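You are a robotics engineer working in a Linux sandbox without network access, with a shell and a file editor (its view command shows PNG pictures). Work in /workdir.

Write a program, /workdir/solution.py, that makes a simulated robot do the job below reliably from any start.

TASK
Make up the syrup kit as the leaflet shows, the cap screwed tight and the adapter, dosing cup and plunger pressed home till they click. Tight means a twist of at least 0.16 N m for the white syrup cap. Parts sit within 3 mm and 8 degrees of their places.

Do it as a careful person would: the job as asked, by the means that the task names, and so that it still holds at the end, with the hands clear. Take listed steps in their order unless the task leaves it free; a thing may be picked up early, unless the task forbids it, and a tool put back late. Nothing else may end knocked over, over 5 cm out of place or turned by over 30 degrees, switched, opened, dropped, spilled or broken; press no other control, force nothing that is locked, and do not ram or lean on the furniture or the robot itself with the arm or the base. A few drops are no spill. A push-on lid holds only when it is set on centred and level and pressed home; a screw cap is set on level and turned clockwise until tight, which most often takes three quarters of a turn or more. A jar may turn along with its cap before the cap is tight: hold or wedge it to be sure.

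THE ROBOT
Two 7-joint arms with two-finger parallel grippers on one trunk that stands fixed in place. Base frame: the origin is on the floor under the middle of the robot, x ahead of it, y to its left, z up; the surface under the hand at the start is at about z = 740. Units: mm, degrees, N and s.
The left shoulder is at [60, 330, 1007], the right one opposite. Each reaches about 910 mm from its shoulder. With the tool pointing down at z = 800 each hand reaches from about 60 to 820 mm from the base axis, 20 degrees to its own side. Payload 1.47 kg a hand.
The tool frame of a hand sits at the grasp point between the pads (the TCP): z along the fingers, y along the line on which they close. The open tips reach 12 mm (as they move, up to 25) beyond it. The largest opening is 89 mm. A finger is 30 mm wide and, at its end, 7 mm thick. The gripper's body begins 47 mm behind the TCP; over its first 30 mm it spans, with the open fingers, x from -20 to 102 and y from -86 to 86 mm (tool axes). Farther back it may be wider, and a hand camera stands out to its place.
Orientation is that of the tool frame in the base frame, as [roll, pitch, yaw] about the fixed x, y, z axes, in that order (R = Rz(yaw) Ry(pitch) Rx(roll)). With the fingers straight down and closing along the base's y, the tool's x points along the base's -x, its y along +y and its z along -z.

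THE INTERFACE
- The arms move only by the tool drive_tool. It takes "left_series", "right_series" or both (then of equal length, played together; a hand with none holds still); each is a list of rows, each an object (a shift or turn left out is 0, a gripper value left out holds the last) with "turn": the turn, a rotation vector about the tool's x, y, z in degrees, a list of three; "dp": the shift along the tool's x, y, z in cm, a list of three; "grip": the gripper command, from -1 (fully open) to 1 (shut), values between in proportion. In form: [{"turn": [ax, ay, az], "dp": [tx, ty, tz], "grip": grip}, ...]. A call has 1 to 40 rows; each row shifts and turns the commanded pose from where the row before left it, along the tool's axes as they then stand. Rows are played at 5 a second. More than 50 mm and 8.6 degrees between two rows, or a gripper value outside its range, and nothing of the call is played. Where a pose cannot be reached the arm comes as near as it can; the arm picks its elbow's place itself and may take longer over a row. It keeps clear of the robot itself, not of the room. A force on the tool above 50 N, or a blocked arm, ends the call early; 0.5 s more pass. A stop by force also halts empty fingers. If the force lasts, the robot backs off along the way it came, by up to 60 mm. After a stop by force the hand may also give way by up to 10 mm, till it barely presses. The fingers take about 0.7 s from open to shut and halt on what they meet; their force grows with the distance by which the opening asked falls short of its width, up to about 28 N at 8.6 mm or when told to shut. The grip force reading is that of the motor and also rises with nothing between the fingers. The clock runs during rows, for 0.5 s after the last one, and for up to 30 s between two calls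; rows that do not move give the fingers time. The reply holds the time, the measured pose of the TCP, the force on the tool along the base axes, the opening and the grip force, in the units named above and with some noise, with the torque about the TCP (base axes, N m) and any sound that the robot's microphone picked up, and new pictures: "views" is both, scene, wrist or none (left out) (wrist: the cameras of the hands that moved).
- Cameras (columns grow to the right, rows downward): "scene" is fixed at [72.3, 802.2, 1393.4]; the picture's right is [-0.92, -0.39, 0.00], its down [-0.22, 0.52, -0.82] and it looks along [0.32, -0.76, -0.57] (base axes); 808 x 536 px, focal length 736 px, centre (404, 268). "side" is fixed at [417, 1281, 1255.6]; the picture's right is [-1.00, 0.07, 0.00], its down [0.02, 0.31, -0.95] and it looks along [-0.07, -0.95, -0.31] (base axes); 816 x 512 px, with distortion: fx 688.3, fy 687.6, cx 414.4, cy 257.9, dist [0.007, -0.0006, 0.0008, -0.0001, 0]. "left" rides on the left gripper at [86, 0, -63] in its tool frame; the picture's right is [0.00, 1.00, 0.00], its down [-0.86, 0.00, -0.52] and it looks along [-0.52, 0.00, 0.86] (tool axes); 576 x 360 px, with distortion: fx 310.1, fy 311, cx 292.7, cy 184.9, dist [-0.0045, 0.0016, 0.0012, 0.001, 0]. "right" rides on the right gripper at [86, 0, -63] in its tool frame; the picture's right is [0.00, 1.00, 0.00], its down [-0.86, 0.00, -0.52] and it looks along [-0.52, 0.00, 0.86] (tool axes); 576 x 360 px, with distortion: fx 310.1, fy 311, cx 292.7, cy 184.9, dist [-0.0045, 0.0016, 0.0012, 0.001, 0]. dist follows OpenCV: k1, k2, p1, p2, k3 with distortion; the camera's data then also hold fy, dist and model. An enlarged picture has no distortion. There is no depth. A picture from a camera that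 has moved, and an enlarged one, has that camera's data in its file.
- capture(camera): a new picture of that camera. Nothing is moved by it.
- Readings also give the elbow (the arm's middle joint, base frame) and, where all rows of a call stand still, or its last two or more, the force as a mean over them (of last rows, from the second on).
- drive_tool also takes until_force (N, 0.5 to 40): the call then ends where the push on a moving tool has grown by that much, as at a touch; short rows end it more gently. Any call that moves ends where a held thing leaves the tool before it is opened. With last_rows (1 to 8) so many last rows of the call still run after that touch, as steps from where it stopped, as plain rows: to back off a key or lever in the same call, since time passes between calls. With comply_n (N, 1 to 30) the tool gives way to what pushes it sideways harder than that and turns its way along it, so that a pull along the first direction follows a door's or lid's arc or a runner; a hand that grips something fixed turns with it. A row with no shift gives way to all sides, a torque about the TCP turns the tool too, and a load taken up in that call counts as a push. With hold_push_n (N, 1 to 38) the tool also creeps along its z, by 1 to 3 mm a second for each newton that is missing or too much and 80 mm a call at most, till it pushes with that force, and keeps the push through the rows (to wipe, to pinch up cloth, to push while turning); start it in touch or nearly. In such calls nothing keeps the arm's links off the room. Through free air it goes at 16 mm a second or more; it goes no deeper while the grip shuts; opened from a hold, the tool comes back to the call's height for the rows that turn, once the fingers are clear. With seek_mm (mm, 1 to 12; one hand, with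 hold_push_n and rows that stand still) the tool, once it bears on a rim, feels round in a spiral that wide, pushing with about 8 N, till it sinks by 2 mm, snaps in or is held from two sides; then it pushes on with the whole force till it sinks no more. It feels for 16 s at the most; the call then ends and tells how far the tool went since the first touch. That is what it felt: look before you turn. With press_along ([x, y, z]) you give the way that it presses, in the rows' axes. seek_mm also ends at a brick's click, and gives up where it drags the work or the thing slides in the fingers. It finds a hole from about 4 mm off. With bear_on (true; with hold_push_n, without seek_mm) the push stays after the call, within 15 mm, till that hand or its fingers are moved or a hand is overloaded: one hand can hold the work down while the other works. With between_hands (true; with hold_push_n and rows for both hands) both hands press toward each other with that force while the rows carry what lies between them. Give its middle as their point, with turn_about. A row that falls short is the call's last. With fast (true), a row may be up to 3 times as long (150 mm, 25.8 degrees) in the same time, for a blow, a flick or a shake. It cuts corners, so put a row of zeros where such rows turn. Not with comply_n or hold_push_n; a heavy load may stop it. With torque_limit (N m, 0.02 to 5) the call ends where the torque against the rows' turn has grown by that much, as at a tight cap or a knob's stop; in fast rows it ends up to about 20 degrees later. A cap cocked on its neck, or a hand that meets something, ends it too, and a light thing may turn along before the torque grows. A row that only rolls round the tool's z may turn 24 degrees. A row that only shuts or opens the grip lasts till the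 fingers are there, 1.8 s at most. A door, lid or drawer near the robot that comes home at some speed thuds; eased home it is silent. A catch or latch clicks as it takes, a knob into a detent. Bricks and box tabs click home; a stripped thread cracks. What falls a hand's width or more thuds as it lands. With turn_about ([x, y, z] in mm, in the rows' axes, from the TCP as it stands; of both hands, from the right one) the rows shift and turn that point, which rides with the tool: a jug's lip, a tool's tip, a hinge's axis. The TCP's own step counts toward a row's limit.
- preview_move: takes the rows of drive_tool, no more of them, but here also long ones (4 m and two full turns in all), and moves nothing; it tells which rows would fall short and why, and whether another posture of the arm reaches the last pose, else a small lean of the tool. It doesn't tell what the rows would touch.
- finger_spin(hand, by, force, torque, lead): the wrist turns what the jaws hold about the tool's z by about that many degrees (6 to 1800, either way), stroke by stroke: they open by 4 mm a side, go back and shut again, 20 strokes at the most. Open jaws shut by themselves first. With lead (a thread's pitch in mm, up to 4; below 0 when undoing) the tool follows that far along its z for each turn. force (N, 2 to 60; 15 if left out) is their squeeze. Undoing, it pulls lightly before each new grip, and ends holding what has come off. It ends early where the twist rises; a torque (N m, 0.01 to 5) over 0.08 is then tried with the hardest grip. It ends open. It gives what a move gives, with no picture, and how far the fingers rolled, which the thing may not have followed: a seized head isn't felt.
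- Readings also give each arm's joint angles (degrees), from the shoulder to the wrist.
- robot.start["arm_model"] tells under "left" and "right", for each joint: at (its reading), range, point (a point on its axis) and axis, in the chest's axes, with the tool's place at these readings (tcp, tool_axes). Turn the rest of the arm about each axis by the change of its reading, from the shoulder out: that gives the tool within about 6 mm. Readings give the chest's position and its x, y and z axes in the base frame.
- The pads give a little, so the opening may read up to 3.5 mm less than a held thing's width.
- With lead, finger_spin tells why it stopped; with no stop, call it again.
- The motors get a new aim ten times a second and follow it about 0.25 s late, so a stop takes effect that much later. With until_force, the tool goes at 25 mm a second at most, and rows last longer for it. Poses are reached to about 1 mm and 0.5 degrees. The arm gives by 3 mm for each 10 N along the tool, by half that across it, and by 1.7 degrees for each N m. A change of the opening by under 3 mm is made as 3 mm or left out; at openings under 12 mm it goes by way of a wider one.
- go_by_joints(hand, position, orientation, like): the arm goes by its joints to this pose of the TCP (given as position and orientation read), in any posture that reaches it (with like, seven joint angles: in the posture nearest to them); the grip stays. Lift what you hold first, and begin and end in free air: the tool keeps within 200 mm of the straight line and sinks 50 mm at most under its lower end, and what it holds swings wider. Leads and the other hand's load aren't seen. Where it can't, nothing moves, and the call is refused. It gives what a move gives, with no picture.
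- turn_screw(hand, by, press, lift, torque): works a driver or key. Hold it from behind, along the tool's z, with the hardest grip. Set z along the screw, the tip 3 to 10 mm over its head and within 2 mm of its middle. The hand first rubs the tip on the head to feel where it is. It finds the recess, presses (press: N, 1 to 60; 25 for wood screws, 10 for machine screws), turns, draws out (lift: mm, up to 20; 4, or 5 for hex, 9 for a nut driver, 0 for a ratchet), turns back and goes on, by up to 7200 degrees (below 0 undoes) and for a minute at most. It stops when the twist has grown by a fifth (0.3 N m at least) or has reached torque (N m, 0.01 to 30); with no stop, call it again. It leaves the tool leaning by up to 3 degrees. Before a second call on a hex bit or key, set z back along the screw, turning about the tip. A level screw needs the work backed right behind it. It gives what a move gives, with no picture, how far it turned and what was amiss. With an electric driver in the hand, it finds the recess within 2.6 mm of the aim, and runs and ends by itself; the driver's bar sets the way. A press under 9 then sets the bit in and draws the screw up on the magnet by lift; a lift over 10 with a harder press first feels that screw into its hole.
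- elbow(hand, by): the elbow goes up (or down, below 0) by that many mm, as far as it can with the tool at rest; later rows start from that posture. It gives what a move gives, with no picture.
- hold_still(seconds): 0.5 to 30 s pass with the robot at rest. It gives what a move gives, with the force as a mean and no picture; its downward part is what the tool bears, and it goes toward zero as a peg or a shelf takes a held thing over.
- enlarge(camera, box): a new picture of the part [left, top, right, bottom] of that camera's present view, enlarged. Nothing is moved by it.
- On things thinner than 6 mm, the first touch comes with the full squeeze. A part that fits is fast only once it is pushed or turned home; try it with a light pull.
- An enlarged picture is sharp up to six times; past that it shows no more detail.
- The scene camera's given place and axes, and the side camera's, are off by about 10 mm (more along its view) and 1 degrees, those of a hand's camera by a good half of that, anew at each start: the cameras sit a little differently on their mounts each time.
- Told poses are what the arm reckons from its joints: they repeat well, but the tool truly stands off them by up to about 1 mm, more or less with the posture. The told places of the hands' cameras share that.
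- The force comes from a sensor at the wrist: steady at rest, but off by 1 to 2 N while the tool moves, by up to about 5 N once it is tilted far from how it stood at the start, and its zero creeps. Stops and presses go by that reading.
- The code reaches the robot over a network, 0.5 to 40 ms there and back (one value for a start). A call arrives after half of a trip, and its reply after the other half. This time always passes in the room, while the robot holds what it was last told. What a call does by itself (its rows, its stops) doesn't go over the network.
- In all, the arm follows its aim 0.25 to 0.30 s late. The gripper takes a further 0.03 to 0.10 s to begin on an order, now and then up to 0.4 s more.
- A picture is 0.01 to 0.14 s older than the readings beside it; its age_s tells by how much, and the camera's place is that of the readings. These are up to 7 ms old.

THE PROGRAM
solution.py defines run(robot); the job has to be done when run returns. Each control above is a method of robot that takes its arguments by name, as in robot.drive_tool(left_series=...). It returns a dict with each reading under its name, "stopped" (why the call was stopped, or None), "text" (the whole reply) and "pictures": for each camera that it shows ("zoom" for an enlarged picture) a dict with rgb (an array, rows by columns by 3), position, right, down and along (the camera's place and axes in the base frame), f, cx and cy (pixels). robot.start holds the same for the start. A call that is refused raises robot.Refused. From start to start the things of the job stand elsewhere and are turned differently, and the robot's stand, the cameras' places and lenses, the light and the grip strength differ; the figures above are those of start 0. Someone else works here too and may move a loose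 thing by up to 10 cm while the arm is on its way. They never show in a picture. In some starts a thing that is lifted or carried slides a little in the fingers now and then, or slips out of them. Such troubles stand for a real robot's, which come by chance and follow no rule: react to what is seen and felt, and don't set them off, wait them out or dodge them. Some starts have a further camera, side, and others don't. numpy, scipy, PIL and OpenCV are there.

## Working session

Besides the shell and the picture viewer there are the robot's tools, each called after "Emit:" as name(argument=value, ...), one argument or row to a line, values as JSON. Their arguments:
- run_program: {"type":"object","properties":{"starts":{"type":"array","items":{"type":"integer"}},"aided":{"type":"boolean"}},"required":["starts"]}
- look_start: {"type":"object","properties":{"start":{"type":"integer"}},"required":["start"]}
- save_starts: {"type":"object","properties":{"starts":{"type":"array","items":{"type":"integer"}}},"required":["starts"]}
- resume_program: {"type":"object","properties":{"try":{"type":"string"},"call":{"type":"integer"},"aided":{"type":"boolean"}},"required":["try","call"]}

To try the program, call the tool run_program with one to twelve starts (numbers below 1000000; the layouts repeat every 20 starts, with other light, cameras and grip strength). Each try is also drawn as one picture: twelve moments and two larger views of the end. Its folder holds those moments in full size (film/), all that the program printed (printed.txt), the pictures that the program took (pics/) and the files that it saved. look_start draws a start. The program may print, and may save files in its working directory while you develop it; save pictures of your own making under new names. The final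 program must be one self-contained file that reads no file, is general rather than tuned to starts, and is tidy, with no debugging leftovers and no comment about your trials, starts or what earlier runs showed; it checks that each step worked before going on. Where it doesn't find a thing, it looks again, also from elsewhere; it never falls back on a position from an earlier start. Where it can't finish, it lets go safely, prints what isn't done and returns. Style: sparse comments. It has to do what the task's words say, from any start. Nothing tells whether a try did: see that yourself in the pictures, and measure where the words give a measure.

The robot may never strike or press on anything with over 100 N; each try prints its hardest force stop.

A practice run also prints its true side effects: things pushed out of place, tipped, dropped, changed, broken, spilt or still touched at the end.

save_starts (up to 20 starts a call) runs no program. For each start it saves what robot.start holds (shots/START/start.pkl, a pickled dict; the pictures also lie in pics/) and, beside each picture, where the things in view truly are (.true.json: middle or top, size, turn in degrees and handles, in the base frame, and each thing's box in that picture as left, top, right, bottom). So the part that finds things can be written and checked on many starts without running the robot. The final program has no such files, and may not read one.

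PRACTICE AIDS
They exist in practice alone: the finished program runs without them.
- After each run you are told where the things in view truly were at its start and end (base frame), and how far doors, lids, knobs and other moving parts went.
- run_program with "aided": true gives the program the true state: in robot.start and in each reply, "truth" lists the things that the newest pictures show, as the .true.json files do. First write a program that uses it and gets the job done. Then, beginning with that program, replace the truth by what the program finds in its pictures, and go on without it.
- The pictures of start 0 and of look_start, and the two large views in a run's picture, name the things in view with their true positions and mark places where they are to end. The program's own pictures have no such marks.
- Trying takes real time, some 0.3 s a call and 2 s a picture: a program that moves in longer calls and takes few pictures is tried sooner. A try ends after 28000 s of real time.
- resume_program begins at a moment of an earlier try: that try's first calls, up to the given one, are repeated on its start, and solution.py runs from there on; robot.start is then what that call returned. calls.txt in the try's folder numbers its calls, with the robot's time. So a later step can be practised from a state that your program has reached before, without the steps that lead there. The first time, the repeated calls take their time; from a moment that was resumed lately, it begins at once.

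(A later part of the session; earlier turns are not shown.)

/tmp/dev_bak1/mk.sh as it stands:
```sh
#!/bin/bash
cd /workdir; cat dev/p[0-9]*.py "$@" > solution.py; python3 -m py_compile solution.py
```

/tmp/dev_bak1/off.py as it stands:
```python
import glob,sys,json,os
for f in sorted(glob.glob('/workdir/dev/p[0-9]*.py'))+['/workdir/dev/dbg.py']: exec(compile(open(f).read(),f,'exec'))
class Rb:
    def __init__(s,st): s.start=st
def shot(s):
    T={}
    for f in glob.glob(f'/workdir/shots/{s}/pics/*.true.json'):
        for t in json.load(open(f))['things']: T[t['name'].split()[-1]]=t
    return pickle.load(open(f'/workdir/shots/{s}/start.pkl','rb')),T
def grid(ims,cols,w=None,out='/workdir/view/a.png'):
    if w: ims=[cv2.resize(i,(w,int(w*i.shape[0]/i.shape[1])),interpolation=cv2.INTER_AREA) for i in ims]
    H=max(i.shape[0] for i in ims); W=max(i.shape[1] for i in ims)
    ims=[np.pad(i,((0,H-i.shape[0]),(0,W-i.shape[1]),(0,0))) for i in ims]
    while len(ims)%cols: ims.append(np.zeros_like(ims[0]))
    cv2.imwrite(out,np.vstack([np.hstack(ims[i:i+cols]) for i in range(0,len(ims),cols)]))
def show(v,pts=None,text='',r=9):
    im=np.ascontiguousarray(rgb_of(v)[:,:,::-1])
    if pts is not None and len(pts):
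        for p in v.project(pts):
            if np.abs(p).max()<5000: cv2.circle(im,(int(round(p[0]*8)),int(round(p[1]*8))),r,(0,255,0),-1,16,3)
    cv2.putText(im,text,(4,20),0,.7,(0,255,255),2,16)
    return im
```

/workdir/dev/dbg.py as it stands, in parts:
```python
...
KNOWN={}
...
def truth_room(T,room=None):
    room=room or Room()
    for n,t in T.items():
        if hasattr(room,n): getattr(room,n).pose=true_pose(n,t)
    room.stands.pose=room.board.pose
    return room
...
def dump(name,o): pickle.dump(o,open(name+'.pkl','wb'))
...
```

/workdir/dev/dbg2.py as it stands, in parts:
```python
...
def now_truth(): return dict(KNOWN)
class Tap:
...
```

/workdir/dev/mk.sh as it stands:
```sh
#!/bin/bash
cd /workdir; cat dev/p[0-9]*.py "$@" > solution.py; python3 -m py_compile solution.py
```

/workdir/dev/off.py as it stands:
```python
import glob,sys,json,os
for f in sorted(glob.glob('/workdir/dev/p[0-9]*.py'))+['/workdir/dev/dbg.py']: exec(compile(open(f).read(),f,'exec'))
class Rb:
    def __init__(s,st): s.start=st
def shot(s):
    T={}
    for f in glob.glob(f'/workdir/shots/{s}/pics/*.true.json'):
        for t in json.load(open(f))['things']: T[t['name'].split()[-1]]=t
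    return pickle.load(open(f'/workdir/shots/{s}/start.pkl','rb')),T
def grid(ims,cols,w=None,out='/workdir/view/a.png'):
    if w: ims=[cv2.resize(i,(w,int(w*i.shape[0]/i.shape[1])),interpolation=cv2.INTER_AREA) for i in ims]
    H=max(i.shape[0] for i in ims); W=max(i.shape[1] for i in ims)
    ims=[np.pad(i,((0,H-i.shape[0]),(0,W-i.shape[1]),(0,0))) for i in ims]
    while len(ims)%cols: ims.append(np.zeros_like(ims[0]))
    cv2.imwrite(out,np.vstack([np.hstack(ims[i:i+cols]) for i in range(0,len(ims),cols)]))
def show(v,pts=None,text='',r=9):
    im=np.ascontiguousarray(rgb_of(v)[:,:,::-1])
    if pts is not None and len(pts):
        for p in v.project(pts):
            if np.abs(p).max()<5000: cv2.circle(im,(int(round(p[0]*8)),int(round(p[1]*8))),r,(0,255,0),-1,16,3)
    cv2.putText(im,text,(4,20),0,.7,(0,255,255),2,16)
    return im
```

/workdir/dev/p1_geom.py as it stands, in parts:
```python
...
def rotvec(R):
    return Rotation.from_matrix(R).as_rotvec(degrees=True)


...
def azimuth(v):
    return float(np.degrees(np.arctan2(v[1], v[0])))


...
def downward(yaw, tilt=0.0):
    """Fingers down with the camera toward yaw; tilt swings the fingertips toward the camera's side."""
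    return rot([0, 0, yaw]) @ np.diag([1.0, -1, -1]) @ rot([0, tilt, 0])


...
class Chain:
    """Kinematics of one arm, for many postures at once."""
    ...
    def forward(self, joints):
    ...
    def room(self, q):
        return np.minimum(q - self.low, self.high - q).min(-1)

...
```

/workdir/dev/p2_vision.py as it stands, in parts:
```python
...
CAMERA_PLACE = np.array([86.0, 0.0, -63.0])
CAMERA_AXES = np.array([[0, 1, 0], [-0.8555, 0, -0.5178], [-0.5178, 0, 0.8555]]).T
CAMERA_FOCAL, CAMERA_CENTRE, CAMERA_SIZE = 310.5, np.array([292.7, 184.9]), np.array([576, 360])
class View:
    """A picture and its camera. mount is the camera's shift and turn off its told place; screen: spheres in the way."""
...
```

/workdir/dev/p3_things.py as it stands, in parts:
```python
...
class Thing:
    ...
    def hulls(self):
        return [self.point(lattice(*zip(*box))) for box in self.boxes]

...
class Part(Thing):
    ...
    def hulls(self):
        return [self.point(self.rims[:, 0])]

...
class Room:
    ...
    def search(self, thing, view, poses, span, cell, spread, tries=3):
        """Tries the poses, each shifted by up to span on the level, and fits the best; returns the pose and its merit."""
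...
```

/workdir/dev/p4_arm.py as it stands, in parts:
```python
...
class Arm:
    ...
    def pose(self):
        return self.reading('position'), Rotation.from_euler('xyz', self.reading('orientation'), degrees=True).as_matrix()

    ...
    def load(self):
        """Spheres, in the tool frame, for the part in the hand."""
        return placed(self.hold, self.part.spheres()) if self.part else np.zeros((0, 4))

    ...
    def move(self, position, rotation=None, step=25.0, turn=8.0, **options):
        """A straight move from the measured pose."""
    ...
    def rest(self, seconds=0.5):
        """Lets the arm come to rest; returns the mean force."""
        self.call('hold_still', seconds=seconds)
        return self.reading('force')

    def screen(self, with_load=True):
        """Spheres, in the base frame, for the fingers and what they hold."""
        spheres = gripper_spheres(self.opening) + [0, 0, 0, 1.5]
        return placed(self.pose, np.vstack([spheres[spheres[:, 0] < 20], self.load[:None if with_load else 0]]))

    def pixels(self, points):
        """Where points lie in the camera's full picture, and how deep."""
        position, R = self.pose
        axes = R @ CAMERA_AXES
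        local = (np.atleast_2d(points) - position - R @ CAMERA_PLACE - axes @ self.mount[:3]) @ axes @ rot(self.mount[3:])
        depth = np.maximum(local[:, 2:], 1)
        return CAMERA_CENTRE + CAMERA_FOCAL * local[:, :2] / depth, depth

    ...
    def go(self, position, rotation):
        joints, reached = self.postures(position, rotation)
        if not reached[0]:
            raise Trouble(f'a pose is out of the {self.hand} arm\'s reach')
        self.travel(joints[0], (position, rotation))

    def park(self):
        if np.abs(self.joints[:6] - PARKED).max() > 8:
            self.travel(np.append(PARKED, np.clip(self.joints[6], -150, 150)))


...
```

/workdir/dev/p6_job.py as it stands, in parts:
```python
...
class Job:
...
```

View /workdir/view/a.png

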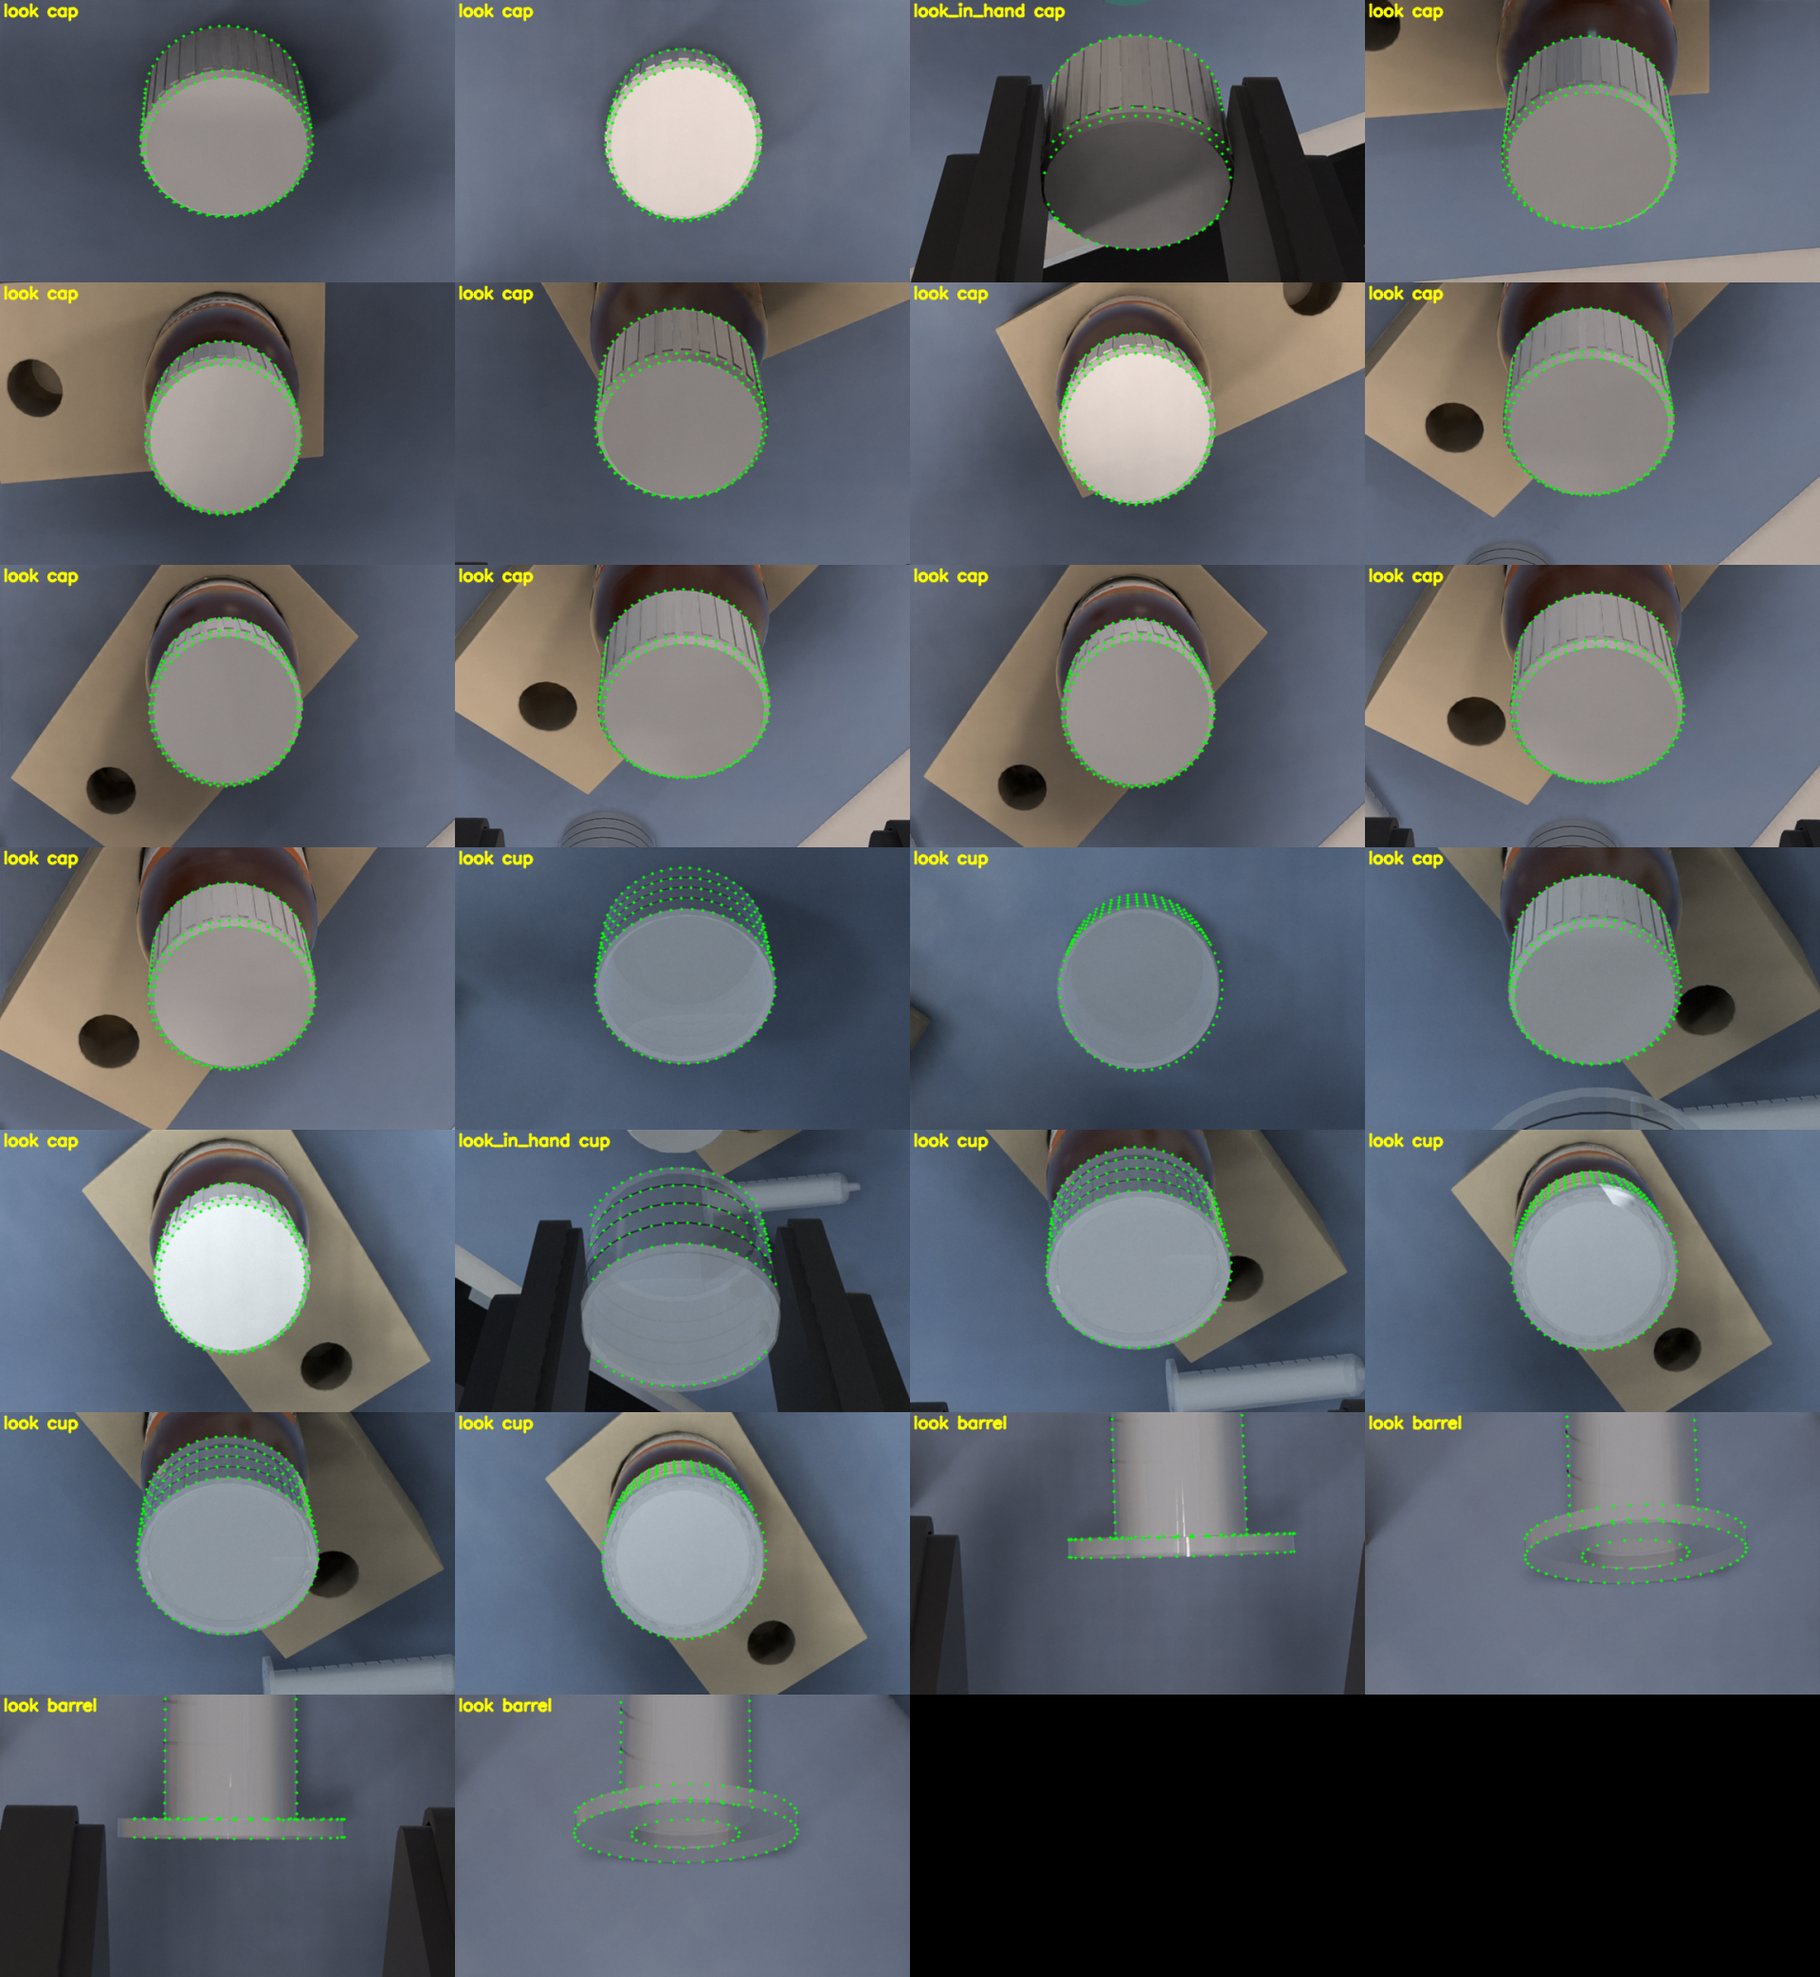

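```bash
cd /workdir; cat > dev/c4.py <<'EOF'
def run(robot):
    robot=Tap(robot); ROBOT.append(robot); job=Job(robot); room=truth_room(KNOWN,job.room); H=room.holder
    for a in sorted(job.arms,key=lambda a:-abs(a.pose[0][1])): a.park()
    a=job.arms[1]; out=[]
    for yaw in (-30,100):
        R=downward(yaw); p0=H.pose[0]+[0,0,110]; a.go(p0,R)
        for d in ([0,0,0],[-50,0,0],[0,0,0],[0,40,0],[0,0,0],[0,-40,0],[0,0,0],[0,0,-70],[0,0,0],[-50,0,-70],[30,0,0],[0,0,0]):
            a.move(p0+R@d,R); a.rest(); r0=a.pose
            px,dep=a.pixels(H.hulls()[0][1::2]); lo=np.clip(px.min(0)-20,0,CAMERA_SIZE); hi=np.clip(px.max(0)+20,0,CAMERA_SIZE)
            r=robot.enlarge(camera=a.hand,box=[int(v) for v in (*lo,*hi)]); pic=r['pictures']['zoom']
            out.append(dict(d=d,pose=r0,pic=pic,screen=a.screen(),joints=a.joints,keys={k:v for k,v in r.items() if k.startswith('right')}))
    dump('data',dict(out=out,T=now_truth(),start={k:v for k,v in robot.start.items() if k!='pictures'}))
EOF
dev/mk.sh dev/dbg.py dev/dbg2.py dev/c4.py
```

```text
(no output)
```

Emit:
run_program(
  starts=[12],
  aided=true,
)

```text
start 12: the program ran to its end; ended at 71 s after 84 calls; force stops 0; side effects: none; picture: runs/028_start12/film.png
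truly, at the start (base frame, mm): beige kit holder middle [451.0, 43.0, 766.0], turned -93.0 degrees; brown syrup bottle middle [351.0, 102.0, 795.0], turned -47.0 degrees; oral syringe barrel middle [423.0, -48.0, 758.0], turned -134.0 degrees; teal neck adapter middle [441.0, 234.0, 754.0], turned -175.0 degrees; white syrup cap middle [376.0, 208.0, 758.0], turned -53.0 degrees; clear dosing cup middle [509.0, -56.0, 759.0], turned 81.0 degrees; purple plunger middle [373.0, -128.0, 788.0], turned -93.0 degrees; syrup work board middle [421.0, 45.0, 757.0], turned -93.0 degrees; syrup leaflet middle [744.0, 62.0, 873.0], turned -87.0 degrees
truly, at the end (base frame, mm): beige kit holder middle [451.0, 43.0, 766.0], turned -93.0 degrees; brown syrup bottle middle [351.0, 102.0, 795.0], turned -47.0 degrees; oral syringe barrel middle [423.0, -48.0, 758.0], turned -134.0 degrees; teal neck adapter middle [441.0, 234.0, 754.0], turned -175.0 degrees; white syrup cap middle [376.0, 208.0, 758.0], turned -53.0 degrees; clear dosing cup middle [509.0, -56.0, 759.0], turned 81.0 degrees; purple plunger middle [373.0, -128.0, 788.0], turned -93.0 degrees; syrup work board middle [421.0, 45.0, 757.0], turned -93.0 degrees; syrup leaflet middle [744.0, 62.0, 873.0], turned -87.0 degrees
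```

```bash
cd /workdir; cat > /tmp/t4.py <<'EOF'
exec(open('/workdir/dev/off.py').read())
D=pickle.load(open(glob.glob('/workdir/runs/028*/data.pkl')[0],'rb')); TR=truth_room(D['T']); room=Room(); H=room.holder; H.pose=TR.holder.pose
mount=np.array([-2.7,-2.9,4.2,.04,-.26,.65]); ch=Chain(D['start'],'right')
print(D['out'][0]['keys'].keys())
for o in D['out']:
    pic=o['pic']; axes=np.array([pic[k] for k in('right','down','along')]).T; place=o['pose'][0]+axes@CAMERA_AXES.T@CAMERA_PLACE
    v=View({**pic,'position':place},mount,o['screen']); pose,m=room.search(H,v,[H.pose],6,.7,[5,5,5,.01,.01,3]); e=np.array(pic['position'])-place
    print(o['d'],'tool-based',pose[0]-H.pose[0],'%.2f'%m,'yaw %.2f'%azimuth(pose[1][:,0]),'cam-tool',e,'told-based',pose[0]-H.pose[0]+e,'rot',rotvec(axes@CAMERA_AXES.T@o['pose'][1].T),'fk',ch.forward(o['joints'])[0][0]-o['pose'][0])
EOF
python3 /tmp/t4.py
```

```text
dict_keys([])
[0, 0, 0] tool-based [-0.22 -0.33 -0.1 ] 0.95 yaw -92.65 cam-tool [ 1.56 -0.74 -0.34] told-based [ 1.34 -1.07 -0.44] rot [ 0.03 -0.05 -0.  ] fk [ 0.01 -0.19 -0.41]
[-50, 0, 0] tool-based [ 0.24 -0.57  0.15] 0.99 yaw -92.62 cam-tool [ 1.27 -0.6  -0.39] told-based [ 1.51 -1.17 -0.24] rot [ 0.05 -0.02  0.06] fk [-0.34  1.17  0.45]
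[0, 0, 0] tool-based [-0.45 -0.43 -0.08] 0.95 yaw -92.63 cam-tool [ 1.71 -0.69 -0.33] told-based [ 1.26 -1.12 -0.41] rot [ 0.06 -0.01  0.07] fk [ 0.22  0.23 -0.29]
[0, 40, 0] tool-based [-0.45 -0.04 -0.08] 0.97 yaw -92.63 cam-tool [ 1.82 -0.98 -0.72] told-based [ 1.37 -1.02 -0.8 ] rot [ 0.07 -0.01  0.06] fk [-0.09  0.36 -0.3 ]
[0, 0, 0] tool-based [-0.27 -0.32 -0.16] 0.95 yaw -92.64 cam-tool [ 1.4  -0.68 -0.41] told-based [ 1.13 -1.   -0.57] rot [ 0.03 -0.03  0.07] fk [-0.27  0.35  0.02]
[0, -40, 0] tool-based [-0.12 -0.72 -0.16] 0.94 yaw -92.68 cam-tool [ 1.29 -0.69 -0.02] told-based [ 1.17 -1.41 -0.18] rot [ 0.02 -0.03  0.08] fk [0.07 0.93 0.74]
[0, 0, 0] tool-based [-0.15 -0.45  0.02] 0.94 yaw -92.66 cam-tool [ 1.25 -0.59 -0.5 ] told-based [ 1.09 -1.04 -0.48] rot [0.05 0.01 0.01] fk [0.4  0.37 0.56]
[0, 0, -70] tool-based [-0.02 -0.7  -0.62] 0.96 yaw -92.67 cam-tool [ 1.5  -0.76 -0.19] told-based [ 1.48 -1.46 -0.8 ] rot [ 0.07 -0.07 -0.01] fk [0.12 0.43 0.54]
[0, 0, 0] tool-based [-0.33 -0.37 -0.16] 0.96 yaw -92.64 cam-tool [ 1.48 -0.58 -0.37] told-based [ 1.15 -0.95 -0.53] rot [ 0.09 -0.07  0.02] fk [0.03 0.59 0.13]
[-50, 0, -70] tool-based [ 0.35 -0.85  0.  ] 0.99 yaw -92.62 cam-tool [ 1.41 -0.59 -0.31] told-based [ 1.76 -1.45 -0.31] rot [ 0.07 -0.09  0.02] fk [-0.2   0.82 -0.08]
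[30, 0, 0] tool-based [-0.39 -0.39 -0.06] 0.98 yaw -92.76 cam-tool [ 1.32 -0.62 -0.89] told-based [ 0.93 -1.01 -0.95] rot [ 0.11 -0.09  0.08] fk [0.36 0.28 0.37]
[0, 0, 0] tool-based [-0.27 -0.55 -0.34] 0.94 yaw -92.65 cam-tool [ 1.42 -0.56 -0.31] told-based [ 1.16 -1.11 -0.66] rot [-0.01 -0.04  0.08] fk [-0.04  0.19  0.49]
[0, 0, 0] tool-based [ 0.12 -0.48  0.05] 0.95 yaw -92.61 cam-tool [ 1.16 -0.23 -0.48] told-based [ 1.28 -0.72 -0.44] rot [0.15 0.03 0.05] fk [-0.1   0.64  0.44]
[-50, 0, 0] tool-based [-0.01 -0.15  0.16] 0.97 yaw -92.54 cam-tool [ 1.36 -0.33 -0.5 ] told-based [ 1.35 -0.48 -0.34] rot [0.1  0.02 0.09] fk [0.47 0.09 0.39]
[0, 0, 0] tool-based [ 0.21 -0.33  0.04] 0.94 yaw -92.62 cam-tool [ 1.11 -0.44 -0.31] told-based [ 1.32 -0.77 -0.28] rot [ 0.11 -0.01  0.02] fk [ 0.11 -0.26  0.44]
[0, 40, 0] tool-based [ 0.2  -0.45  0.1 ] 0.92 yaw -92.54 cam-tool [ 1.36 -0.2  -0.47] told-based [ 1.56 -0.65 -0.37] rot [0.11 0.02 0.04] fk [ 0.4   0.03 -0.08]
[0, 0, 0] tool-based [ 0.2  -0.43  0.1 ] 0.93 yaw -92.60 cam-tool [ 1.28 -0.11 -0.5 ] told-based [ 1.48 -0.54 -0.4 ] rot [ 0.11 -0.03  0.02] fk [-0.42  0.95  0.61]
[0, -40, 0] tool-based [ 0.4  -0.26  0.22] 0.99 yaw -92.63 cam-tool [ 1.21 -0.28 -0.51] told-based [ 1.61 -0.53 -0.29] rot [0.14 0.02 0.01] fk [-0.19  0.58  0.38]
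[0, 0, 0] tool-based [ 0.15 -0.31  0.26] 0.93 yaw -92.61 cam-tool [ 1.28 -0.47 -0.5 ] told-based [ 1.43 -0.78 -0.24] rot [0.1  0.02 0.03] fk [-0.33 -0.15 -0.63]
[0, 0, -70] tool-based [ 0.41 -0.48 -0.  ] 0.95 yaw -92.63 cam-tool [ 1.44 -0.33 -0.45] told-based [ 1.85 -0.81 -0.45] rot [ 0.11 -0.04  0.02] fk [0.58 0.21 0.76]
[0, 0, 0] tool-based [ 0.06 -0.42  0.15] 0.95 yaw -92.60 cam-tool [ 1.4  -0.3  -0.47] told-based [ 1.46 -0.72 -0.32] rot [ 0.12 -0.04  0.06] fk [ 0.56 -0.28 -0.28]
[-50, 0, -70] tool-based [ 0.51 -0.27  0.13] 0.97 yaw -92.57 cam-tool [ 1.12 -0.37 -0.65] told-based [ 1.63 -0.64 -0.51] rot [ 0.14 -0.03  0.  ] fk [-0.45  0.34 -0.36]
[30, 0, 0] tool-based [-0.01 -0.16  0.48] 0.88 yaw -92.58 cam-tool [ 1.44 -0.51 -0.74] told-based [ 1.43 -0.67 -0.26] rot [ 0.1  -0.03  0.06] fk [ 0.27  0.2  -0.05]
[0, 0, 0] tool-based [ 0.1  -0.43  0.22] 0.94 yaw -92.60 cam-tool [ 1.28 -0.05 -0.46] told-based [ 1.38 -0.49 -0.25] rot [0.17 0.03 0.06] fk [-0.62  0.46 -0.61]
```

```bash
cd /workdir; ls dev; wc -l dev/*.py; cat dev/mk.sh; cat dev/p0_head.py dev/p1_geom.py dev/p2_vision.py
```

```text
c1.py
c2.py
c3.py
c4.py
dbg.py
dbg2.py
mk.sh
off.py
old
p0_head.py
p1_geom.py
p2_vision.py
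p3_things.py
p4_arm.py
p5_look.py
p6_job.py
sheet.py
   15 dev/c1.py
   19 dev/c2.py
   20 dev/c3.py
   12 dev/c4.py
   36 dev/dbg.py
   43 dev/dbg2.py
   22 dev/off.py
   13 dev/p0_head.py
  197 dev/p1_geom.py
  139 dev/p2_vision.py
  231 dev/p3_things.py
  211 dev/p4_arm.py
  120 dev/p5_look.py
  248 dev/p6_job.py
   10 dev/sheet.py
 1336 total
#!/bin/bash
cd /workdir; cat dev/p[0-9]*.py "$@" > solution.py; python3 -m py_compile solution.py
"""Makes up the syrup kit: bottle, adapter, cap, dosing cup, syringe barrel and plunger.

Units are mm, degrees and N. A pose is a pair (position, rotation matrix) in the base frame.
"""
import re
from collections import namedtuple

import cv2
import numpy as np
from scipy import ndimage
from scipy.optimize import least_squares
from scipy.spatial.transform import Rotation

UP, LEVEL = np.array([0.0, 0.0, 1.0]), np.array([1.0, 1.0, 0.0])
TABLE_Z, BOARD_Z, HOLDER_Z = 740.0, 748.0, 784.0
FULL_OPENING, TWIST = 88.8, 0.21
PARKED, RAISED = np.array([0.0, -52, 0, 135, 0, 97]), np.array([0.0, -20, 0, 110, 0, 90])


class Trouble(Exception):
    """A step went wrong in a way that looking again and retrying may mend."""


# ---------------------------------------------------------------- geometry

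def unit(v):
    v = np.asarray(v, float)
    return v / np.maximum(np.linalg.norm(v, axis=-1, keepdims=True), 1e-12)


def length(v):
    return float(np.linalg.norm(v))


def rot(vector):
    return Rotation.from_rotvec(np.array(vector, float), degrees=True).as_matrix()


def rotvec(R):
    return Rotation.from_matrix(R).as_rotvec(degrees=True)


def angle(a, b):
    return float(np.degrees(np.arccos(np.clip(unit(a) @ unit(b), -1, 1))))


def azimuth(v):
    return float(np.degrees(np.arctan2(v[1], v[0])))


def heading(yaw):
    return rot([0, 0, yaw])[:, 0]


def align(a, b):
    """The shortest rotation that takes direction a to direction b."""
    normal = np.cross(unit(a), unit(b))
    return rot(angle(a, b) * (unit(normal) if length(normal) > 1e-9 else across(a)[0]))


def across(axis):
    """Two unit vectors square to axis and to each other."""
    axis = unit(axis)
    u = unit(np.cross(axis, np.where(np.abs(axis[..., 2:]) < 0.9, UP, [1.0, 0, 0])))
    return u, np.cross(axis, u)


def downward(yaw, tilt=0.0):
    """Fingers down with the camera toward yaw; tilt swings the fingertips toward the camera's side."""
    return rot([0, 0, yaw]) @ np.diag([1.0, -1, -1]) @ rot([0, tilt, 0])


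def blend(a, b, share):
    return a[0] + share * (b[0] - a[0]), a[1] @ rot(share * rotvec(a[1].T @ b[1]))


def compose(outer, inner):
    return outer[0] + outer[1] @ inner[0], outer[1] @ inner[1]


def relative(outer, pose):
    return (pose[0] - outer[0]) @ outer[1], outer[1].T @ pose[1]


def placed(pose, spheres):
    return np.column_stack([pose[0] + spheres[:, :3] @ pose[1].T, spheres[:, 3]])


def lattice(*ranges):
    return np.stack(np.meshgrid(*ranges, indexing='ij'), -1).reshape(-1, len(ranges))


def upright(axis):
    """A rotation whose third column is axis and whose second is level."""
    side = across(axis)[0]
    return np.array([np.cross(side, unit(axis)), side, unit(axis)]).T


def box_distance(points, low, high):
    d = np.maximum(np.array(low) - points, points - np.array(high))
    return np.linalg.norm(np.maximum(d, 0), axis=-1) + np.minimum(d.max(-1), 0)


def ring(centre, radius, count):
    """A level circle as an outline: rows of a point and its tangent."""
    t = np.linspace(0, 2 * np.pi, count, endpoint=False)
    outward = np.stack([np.cos(t), np.sin(t), 0 * t], -1)
    return np.stack([centre + radius * outward, np.cross(UP, outward)], 1)


def line(start, end, count):
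    points = np.linspace(start, end, 2 * count + 1)[1::2]
    return np.stack([points, np.tile(unit(np.subtract(end, start)), (count, 1))], 1)


def rectangle(low, high, spacing):
    corners = np.array([[low[0], low[1], 0], [high[0], low[1], 0], [high[0], high[1], 0], [low[0], high[1], 0]])
    return np.vstack([line(a, b, int(length(b - a) / spacing)) for a, b in zip(corners, np.roll(corners, -1, 0))])


# ---------------------------------------------------------------- the robot's shape

def finger_reach(opening):
    """How far the fingertips stand beyond the TCP."""
    return np.sqrt(55.0 ** 2 - (opening / 2 - 9) ** 2) - 30


def gripper_spheres(opening):
    """Rows of x, y, z and radius in the tool frame."""
    tip, y = finger_reach(opening), opening / 2
    corner = np.interp(opening, [15, 40, 89], [54, 64, 80]), np.interp(opening, [15, 40, 89], [-45, -51, -69])
    finger = np.vstack([
        lattice([-14, 14], [y + 1, y + 6], [tip - 1], [1.2]),
        lattice(np.linspace(-12, 12, 5), [y + 3.5], tip - np.array([3.6, 10, 18, 27, 36]), [3.6]),
        lattice([-3, 3], [y + 8.5], tip - np.array([13.5, 21, 29, 37]), [5.5]),
        lattice([-7, 7], [y + 11], [tip - 46], [8]),
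        np.linspace([0, y + 19, tip - 54, 9], [0, *corner, 9], 4)])
    body = np.vstack([
        lattice([-8, 4, 16], np.linspace(-40, 40, 6), [-60], [13]),
        lattice([-6, 8], [-28, 0, 28], [-85], [25]),
        lattice([0], [-14, 14], [-115, -145], [39]),
        lattice([-45], [-7, 7], [-92, -112], [15]),
        [[0, 0, -175, 40], [0, -48, -166, 12], [93, 0, -81, 20], [72, 0, -96, 9], [54, 0, -108, 9]]])
    return np.vstack([finger, finger * [1, -1, 1, 1], body])


class Chain:
    """Kinematics of one arm, for many postures at once."""

    def __init__(self, start, hand):
        model = start['arm_model'][hand]
        chest, frame = np.array(start['chest position']), np.array(start['chest axes'])
        self.rest = np.array(model['at'])
        self.low, self.high = np.array(model['range']).T
        self.points = np.array(model['point']) @ frame + chest
        self.axes = unit(np.array(model['axis']) @ frame)
        self.tcp = np.array(model['tcp']) @ frame + chest
        self.tool = rot(rotvec((np.array(model['tool_axes']) @ frame).T))
        self.side = 1 if hand == 'left' else -1

    def forward(self, joints):
        turn = np.radians(np.atleast_2d(joints) - self.rest)[:, :, None, None]
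        R, shift = np.tile(np.eye(3), (len(turn), 1, 1)), 0
        points, axes = [], []
        for i in range(7):
            points.append(R @ self.points[i] + shift)
            axes.append(R @ self.axes[i])
            K = np.cross(np.eye(3), self.axes[i])
            R = R @ (np.eye(3) + np.sin(turn[:, i]) * K + (1 - np.cos(turn[:, i])) * (K @ K))
            shift = points[-1] - R @ self.points[i]
        return R @ self.tcp + shift, R @ self.tool, np.stack(points, 1), np.stack(axes, 1)

    def inverse(self, position, rotation, seeds, steps=30):
        """Postures near the seeds, with the third joint kept as it is, and which of them reach the pose."""
        q = np.array(np.atleast_2d(seeds), float)
        for _ in range(steps):
            tcp, tool, points, axes = self.forward(q)
            miss = np.hstack([(position - tcp) / 200, np.radians(rotvec(rotation @ tool.transpose(0, 2, 1)))])
            if np.abs(miss).max() < 5e-4:
                break
            J = np.concatenate([np.cross(axes, tcp[:, None] - points) / 200, axes], 2)
            J[:, 2] = 0
            step = np.degrees(J @ np.linalg.solve(J.transpose(0, 2, 1) @ J + 2e-3 * np.eye(6), miss[..., None]))[..., 0]
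            q += step / np.maximum(1, np.abs(step).max(1) / 25)[:, None]
            q[:, [4, 6]] = (q[:, [4, 6]] + 180) % 360 - 180
            q[:, [0, 1, 3, 5]] = np.clip(q, self.low, self.high)[:, [0, 1, 3, 5]]
        return q, (np.linalg.norm(miss, axis=1) < 3e-3) & (self.room(q) > 6)

    def room(self, q):
        return np.minimum(q - self.low, self.high - q).min(-1)

    def spheres(self, joints, hand_spheres):
        """Centres (posture, sphere, xyz) and radii that cover the arm and its hand."""
        tcp, tool, p, a = self.forward(joints)
        forearm, outer, wrist = a[:, 4] * -self.side, a[:, 3] * self.side, a[:, 5] * self.side
        bend = p[:, 4] - 225 * forearm
        heel = p[:, 6] - 97 * tool[:, :, 2]
        links = [(p[:, 1], p[:, 2], 60, 5),
                 (p[:, 3] - 40 * outer, p[:, 3] + 65 * outer, 55, 3),
                 (p[:, 3] + 65 * outer, bend + 65 * outer, 52, 4),
                 (bend, p[:, 4] - 110 * forearm, 48, 3),
                 (p[:, 4] - 70 * forearm + 25 * wrist, p[:, 4] + 45 * wrist, 46, 3),
                 (p[:, 4] - 10 * wrist, heel, 46, 3),
                 (heel, p[:, 6] - 50 * tool[:, :, 2], 43, 2)]
        centres = [np.linspace(start, end, count, axis=1) for start, end, _, count in links]
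        radii = [np.full(count, radius) for _, _, radius, count in links]
        centres.append(tcp[:, None] + hand_spheres[:, :3] @ tool.transpose(0, 2, 1))
        return np.concatenate(centres, 1), np.concatenate(radii + [hand_spheres[:, 3]])


# ---------------------------------------------------------------- pictures

CAMERA_PLACE = np.array([86.0, 0.0, -63.0])
CAMERA_AXES = np.array([[0, 1, 0], [-0.8555, 0, -0.5178], [-0.5178, 0, 0.8555]]).T
CAMERA_FOCAL, CAMERA_CENTRE, CAMERA_SIZE = 310.5, np.array([292.7, 184.9]), np.array([576, 360])


class View:
    """A picture and its camera. mount is the camera's shift and turn off its told place; screen: spheres in the way."""

    def __init__(self, picture, mount, screen):
        self.shade = np.log(picture['rgb'].astype(np.float32) + 10)
        self.size = np.array(self.shade.shape[1::-1])
        self.told = np.array(picture['position'], float), np.array([picture[k] for k in ('right', 'down', 'along')]).T
        self.focal = np.array([picture['f'], picture.get('fy', picture['f'])])
        self.centre = np.array([picture['cx'], picture['cy']]) - 0.5
        self.screen = screen
        self.remount(mount)

    def remount(self, mount):
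        self.eye, self.axes = self.told[0] + self.told[1] @ mount[:3], self.told[1] @ rot(mount[3:])

    def project(self, points):
        local = (points - self.eye) @ self.axes
        return self.centre + self.focal * local[..., :2] / np.maximum(local[..., 2:], 1)

    def onto(self, pixels, z):
        """Where the pixels' rays meet the level z."""
        flat = (np.asarray(pixels, float) - self.centre) / self.focal
        rays = np.concatenate([flat, np.ones_like(flat[..., :1])], -1) @ self.axes.T
        return self.eye + rays * (z - self.eye[2]) / np.minimum(rays[..., 2:], -1e-3)

    def scale(self, point):
        """Pixels to a millimetre at that point."""
        return self.focal[0] / max((point - self.eye) @ self.axes[:, 2], 20)

    def shows(self, points):
        pixels = self.project(points)
        return np.all((pixels >= 3) & (pixels < self.size - 3), -1) & ~screened(self.eye, points, self.screen)


def screened(eye, points, spheres):
    """Which points the spheres hide from the eye."""
    rays, centres = points - eye, spheres[:, :3] - eye
    along = np.clip(unit(rays) @ centres.T, 0, np.linalg.norm(rays, axis=-1, keepdims=True))
    return ((centres ** 2).sum(-1) - 2 * along * (unit(rays) @ centres.T) + along ** 2 < spheres[:, 3] ** 2).any(-1)


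def sample(image, pixels):
    flat = pixels.reshape(-1, 2).astype(np.float32)
    padded = np.resize(flat, (len(flat) // 1024 + 1, 1024, 2))
    values = cv2.remap(image, padded, None, cv2.INTER_LINEAR, borderMode=cv2.BORDER_REPLICATE)
    return values.reshape(-1, *image.shape[2:])[:len(flat)].reshape(pixels.shape[:-1] + image.shape[2:])


def blur(image, sigma):
    return cv2.GaussianBlur(image, (0, 0), sigma)


def chroma(shade):
    return shade[..., ::2] - shade[..., 1:2]


def scan(view, outlines, plane, span, cell):
    """Slides each outline over a plane (a pose) by up to span; returns its best score and the shift that gives it."""
    origin, axes = plane
    eye = (view.eye - origin) @ axes
    marks = []
    for outline in outlines:
        ends = (np.stack([outline[:, 0], outline[:, 0] + 0.1 * outline[:, 1]]) - origin) @ axes
        start, end = (eye + (ends - eye) * eye[2] / (eye[2] - ends[..., 2:]))[..., :2]
        bearing = np.round(np.arctan2(*(end - start).T[::-1]) * 8 / np.pi) % 8
        marks.append(np.column_stack([bearing, np.round(start / cell)]).astype(int))
    steps = np.ceil(np.broadcast_to(span, 2) / cell).astype(int)
    low, high = np.vstack(marks)[:, 1:].min(0) - 2, np.vstack(marks)[:, 1:].max(0) + 3
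    ranges = [np.arange(a - n, b + n) * cell for a, b, n in zip(low, high, steps)]
    pixels = view.project(origin + np.stack(np.meshgrid(*ranges, indexing='ij'), -1) @ axes[:, :2].T)
    flat = sample(blur(view.shade, max(0.5, 0.4 * cell * view.scale(origin))), pixels)
    du, dv = np.gradient(blur(flat, 0.8) - blur(flat, 3), axis=(0, 1))
    slopes = np.array([np.linalg.norm(dv * np.cos(t) - du * np.sin(t), axis=-1) for t in np.arange(8) * np.pi / 8])
    edges = slopes / (slopes + 1.5 * np.roll(slopes, 4, 0) + 0.02)
    edges = np.where(np.all((pixels > 2) & (pixels < view.size - 2), -1), edges, 0.2).astype(np.float32)
    found = []
    for mark in marks:
        total = np.zeros(2 * steps + 1, np.float32)
        for k, i, j in mark - [0, *low]:
            total += edges[k, i:i + total.shape[0], j:j + total.shape[1]]
        best = np.array(np.unravel_index(total.argmax(), total.shape))
        found.append((float(total.max()) / (len(mark) + 8), axes[:, :2] @ ((best - steps) * cell)))
    return found


def find_edges(view, outline, reach):
    """For each outline point: its pixel, its normal, and how far along that an edge lies (pixels; nan for none)."""
    pixels = view.project(outline[:, 0])
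    along = unit(view.project(outline[:, 0] + 0.1 * outline[:, 1]) - pixels)
    normals = along[:, ::-1] * [1, -1]
    offsets = np.arange(-np.ceil(reach) - 4, np.ceil(reach) + 4.1, 0.5)
    spots = pixels[:, None] + offsets[:, None] * normals[:, None]
    profile = np.mean([sample(view.shade, spots + k * along[:, None]) for k in (-2, -1, 0, 1, 2)], 0)
    slope = np.linalg.norm(2 * ndimage.gaussian_filter1d(profile, 2, axis=1, order=1, mode='nearest'), axis=-1)
    faint = np.clip(3 * np.percentile(slope, 25), 0.008, 0.03)
    before, peak, after = slope[:, :-2], slope[:, 1:-1], slope[:, 2:]
    merit = np.where((peak > faint) & (peak >= before) & (peak > after), peak ** 0.3, 0)
    merit *= np.exp(-0.5 * (offsets[1:-1] / reach) ** 2) * (np.abs(offsets[1:-1]) <= reach)
    best = np.arange(len(merit)), merit.argmax(1)
    between = 0.25 * (after - before)[best] / np.maximum((2 * peak - before - after)[best], 1e-6)
    return pixels, normals, np.where(merit[best] > 0, offsets[1:-1][best[1]] + between, np.nan)


def fit(outline_at, pose, views, spread, reach, frame=np.eye(3)):
    """Moves a pose till its outline lies on edges. spread: the shifts and turns to be expected, in the frame's axes.

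    Returns the pose and the share of the outline that found its edge.
    """
    weight, moved = 1 / np.maximum(spread, 1e-4) ** 2, np.zeros(6)
    for reach in (reach, reach, reach / 2, reach / 3, reach / 5):
        rows, misses, grain = [], [], []
        for view in views:
            outline = outline_at(pose, view)
            if len(outline) < 12:
                return pose, 0.0
            points, scale = outline[:, 0], view.scale(outline[:, 0].mean(0))
            pixels, normals, offsets = find_edges(view, outline, max(reach * scale, 2.0))
            motions = [*frame.T, *(np.radians(np.cross(axis, points - pose[0])) for axis in frame.T)]
            rows.append(np.stack([((view.project(points + m / 100) - pixels) * normals).sum(-1) for m in motions], -1)
                        * 100 / scale)
            misses.append(np.nan_to_num(offsets / scale, nan=1e3))
            grain.append(np.full(len(points), max(0.22, 0.7 / scale)))
        rows, misses, grain = np.vstack(rows), np.concatenate(misses), np.concatenate(grain)
        width, step = np.maximum(reach / 3, 0.7 * grain), np.zeros(6)
        for _ in range(6):
            trust = 40 * len(views) / len(rows) / width ** 2 / (1 + ((misses - rows @ step) / width) ** 2) ** 2
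            step = np.linalg.solve(rows.T * trust @ rows + np.diag(weight), rows.T * trust @ misses - weight * moved)
        moved += step
        pose = pose[0] + frame @ step[:3], rot(frame @ step[3:]) @ pose[1]
    return pose, float(np.mean(np.abs(misses - rows @ step) < grain))
```

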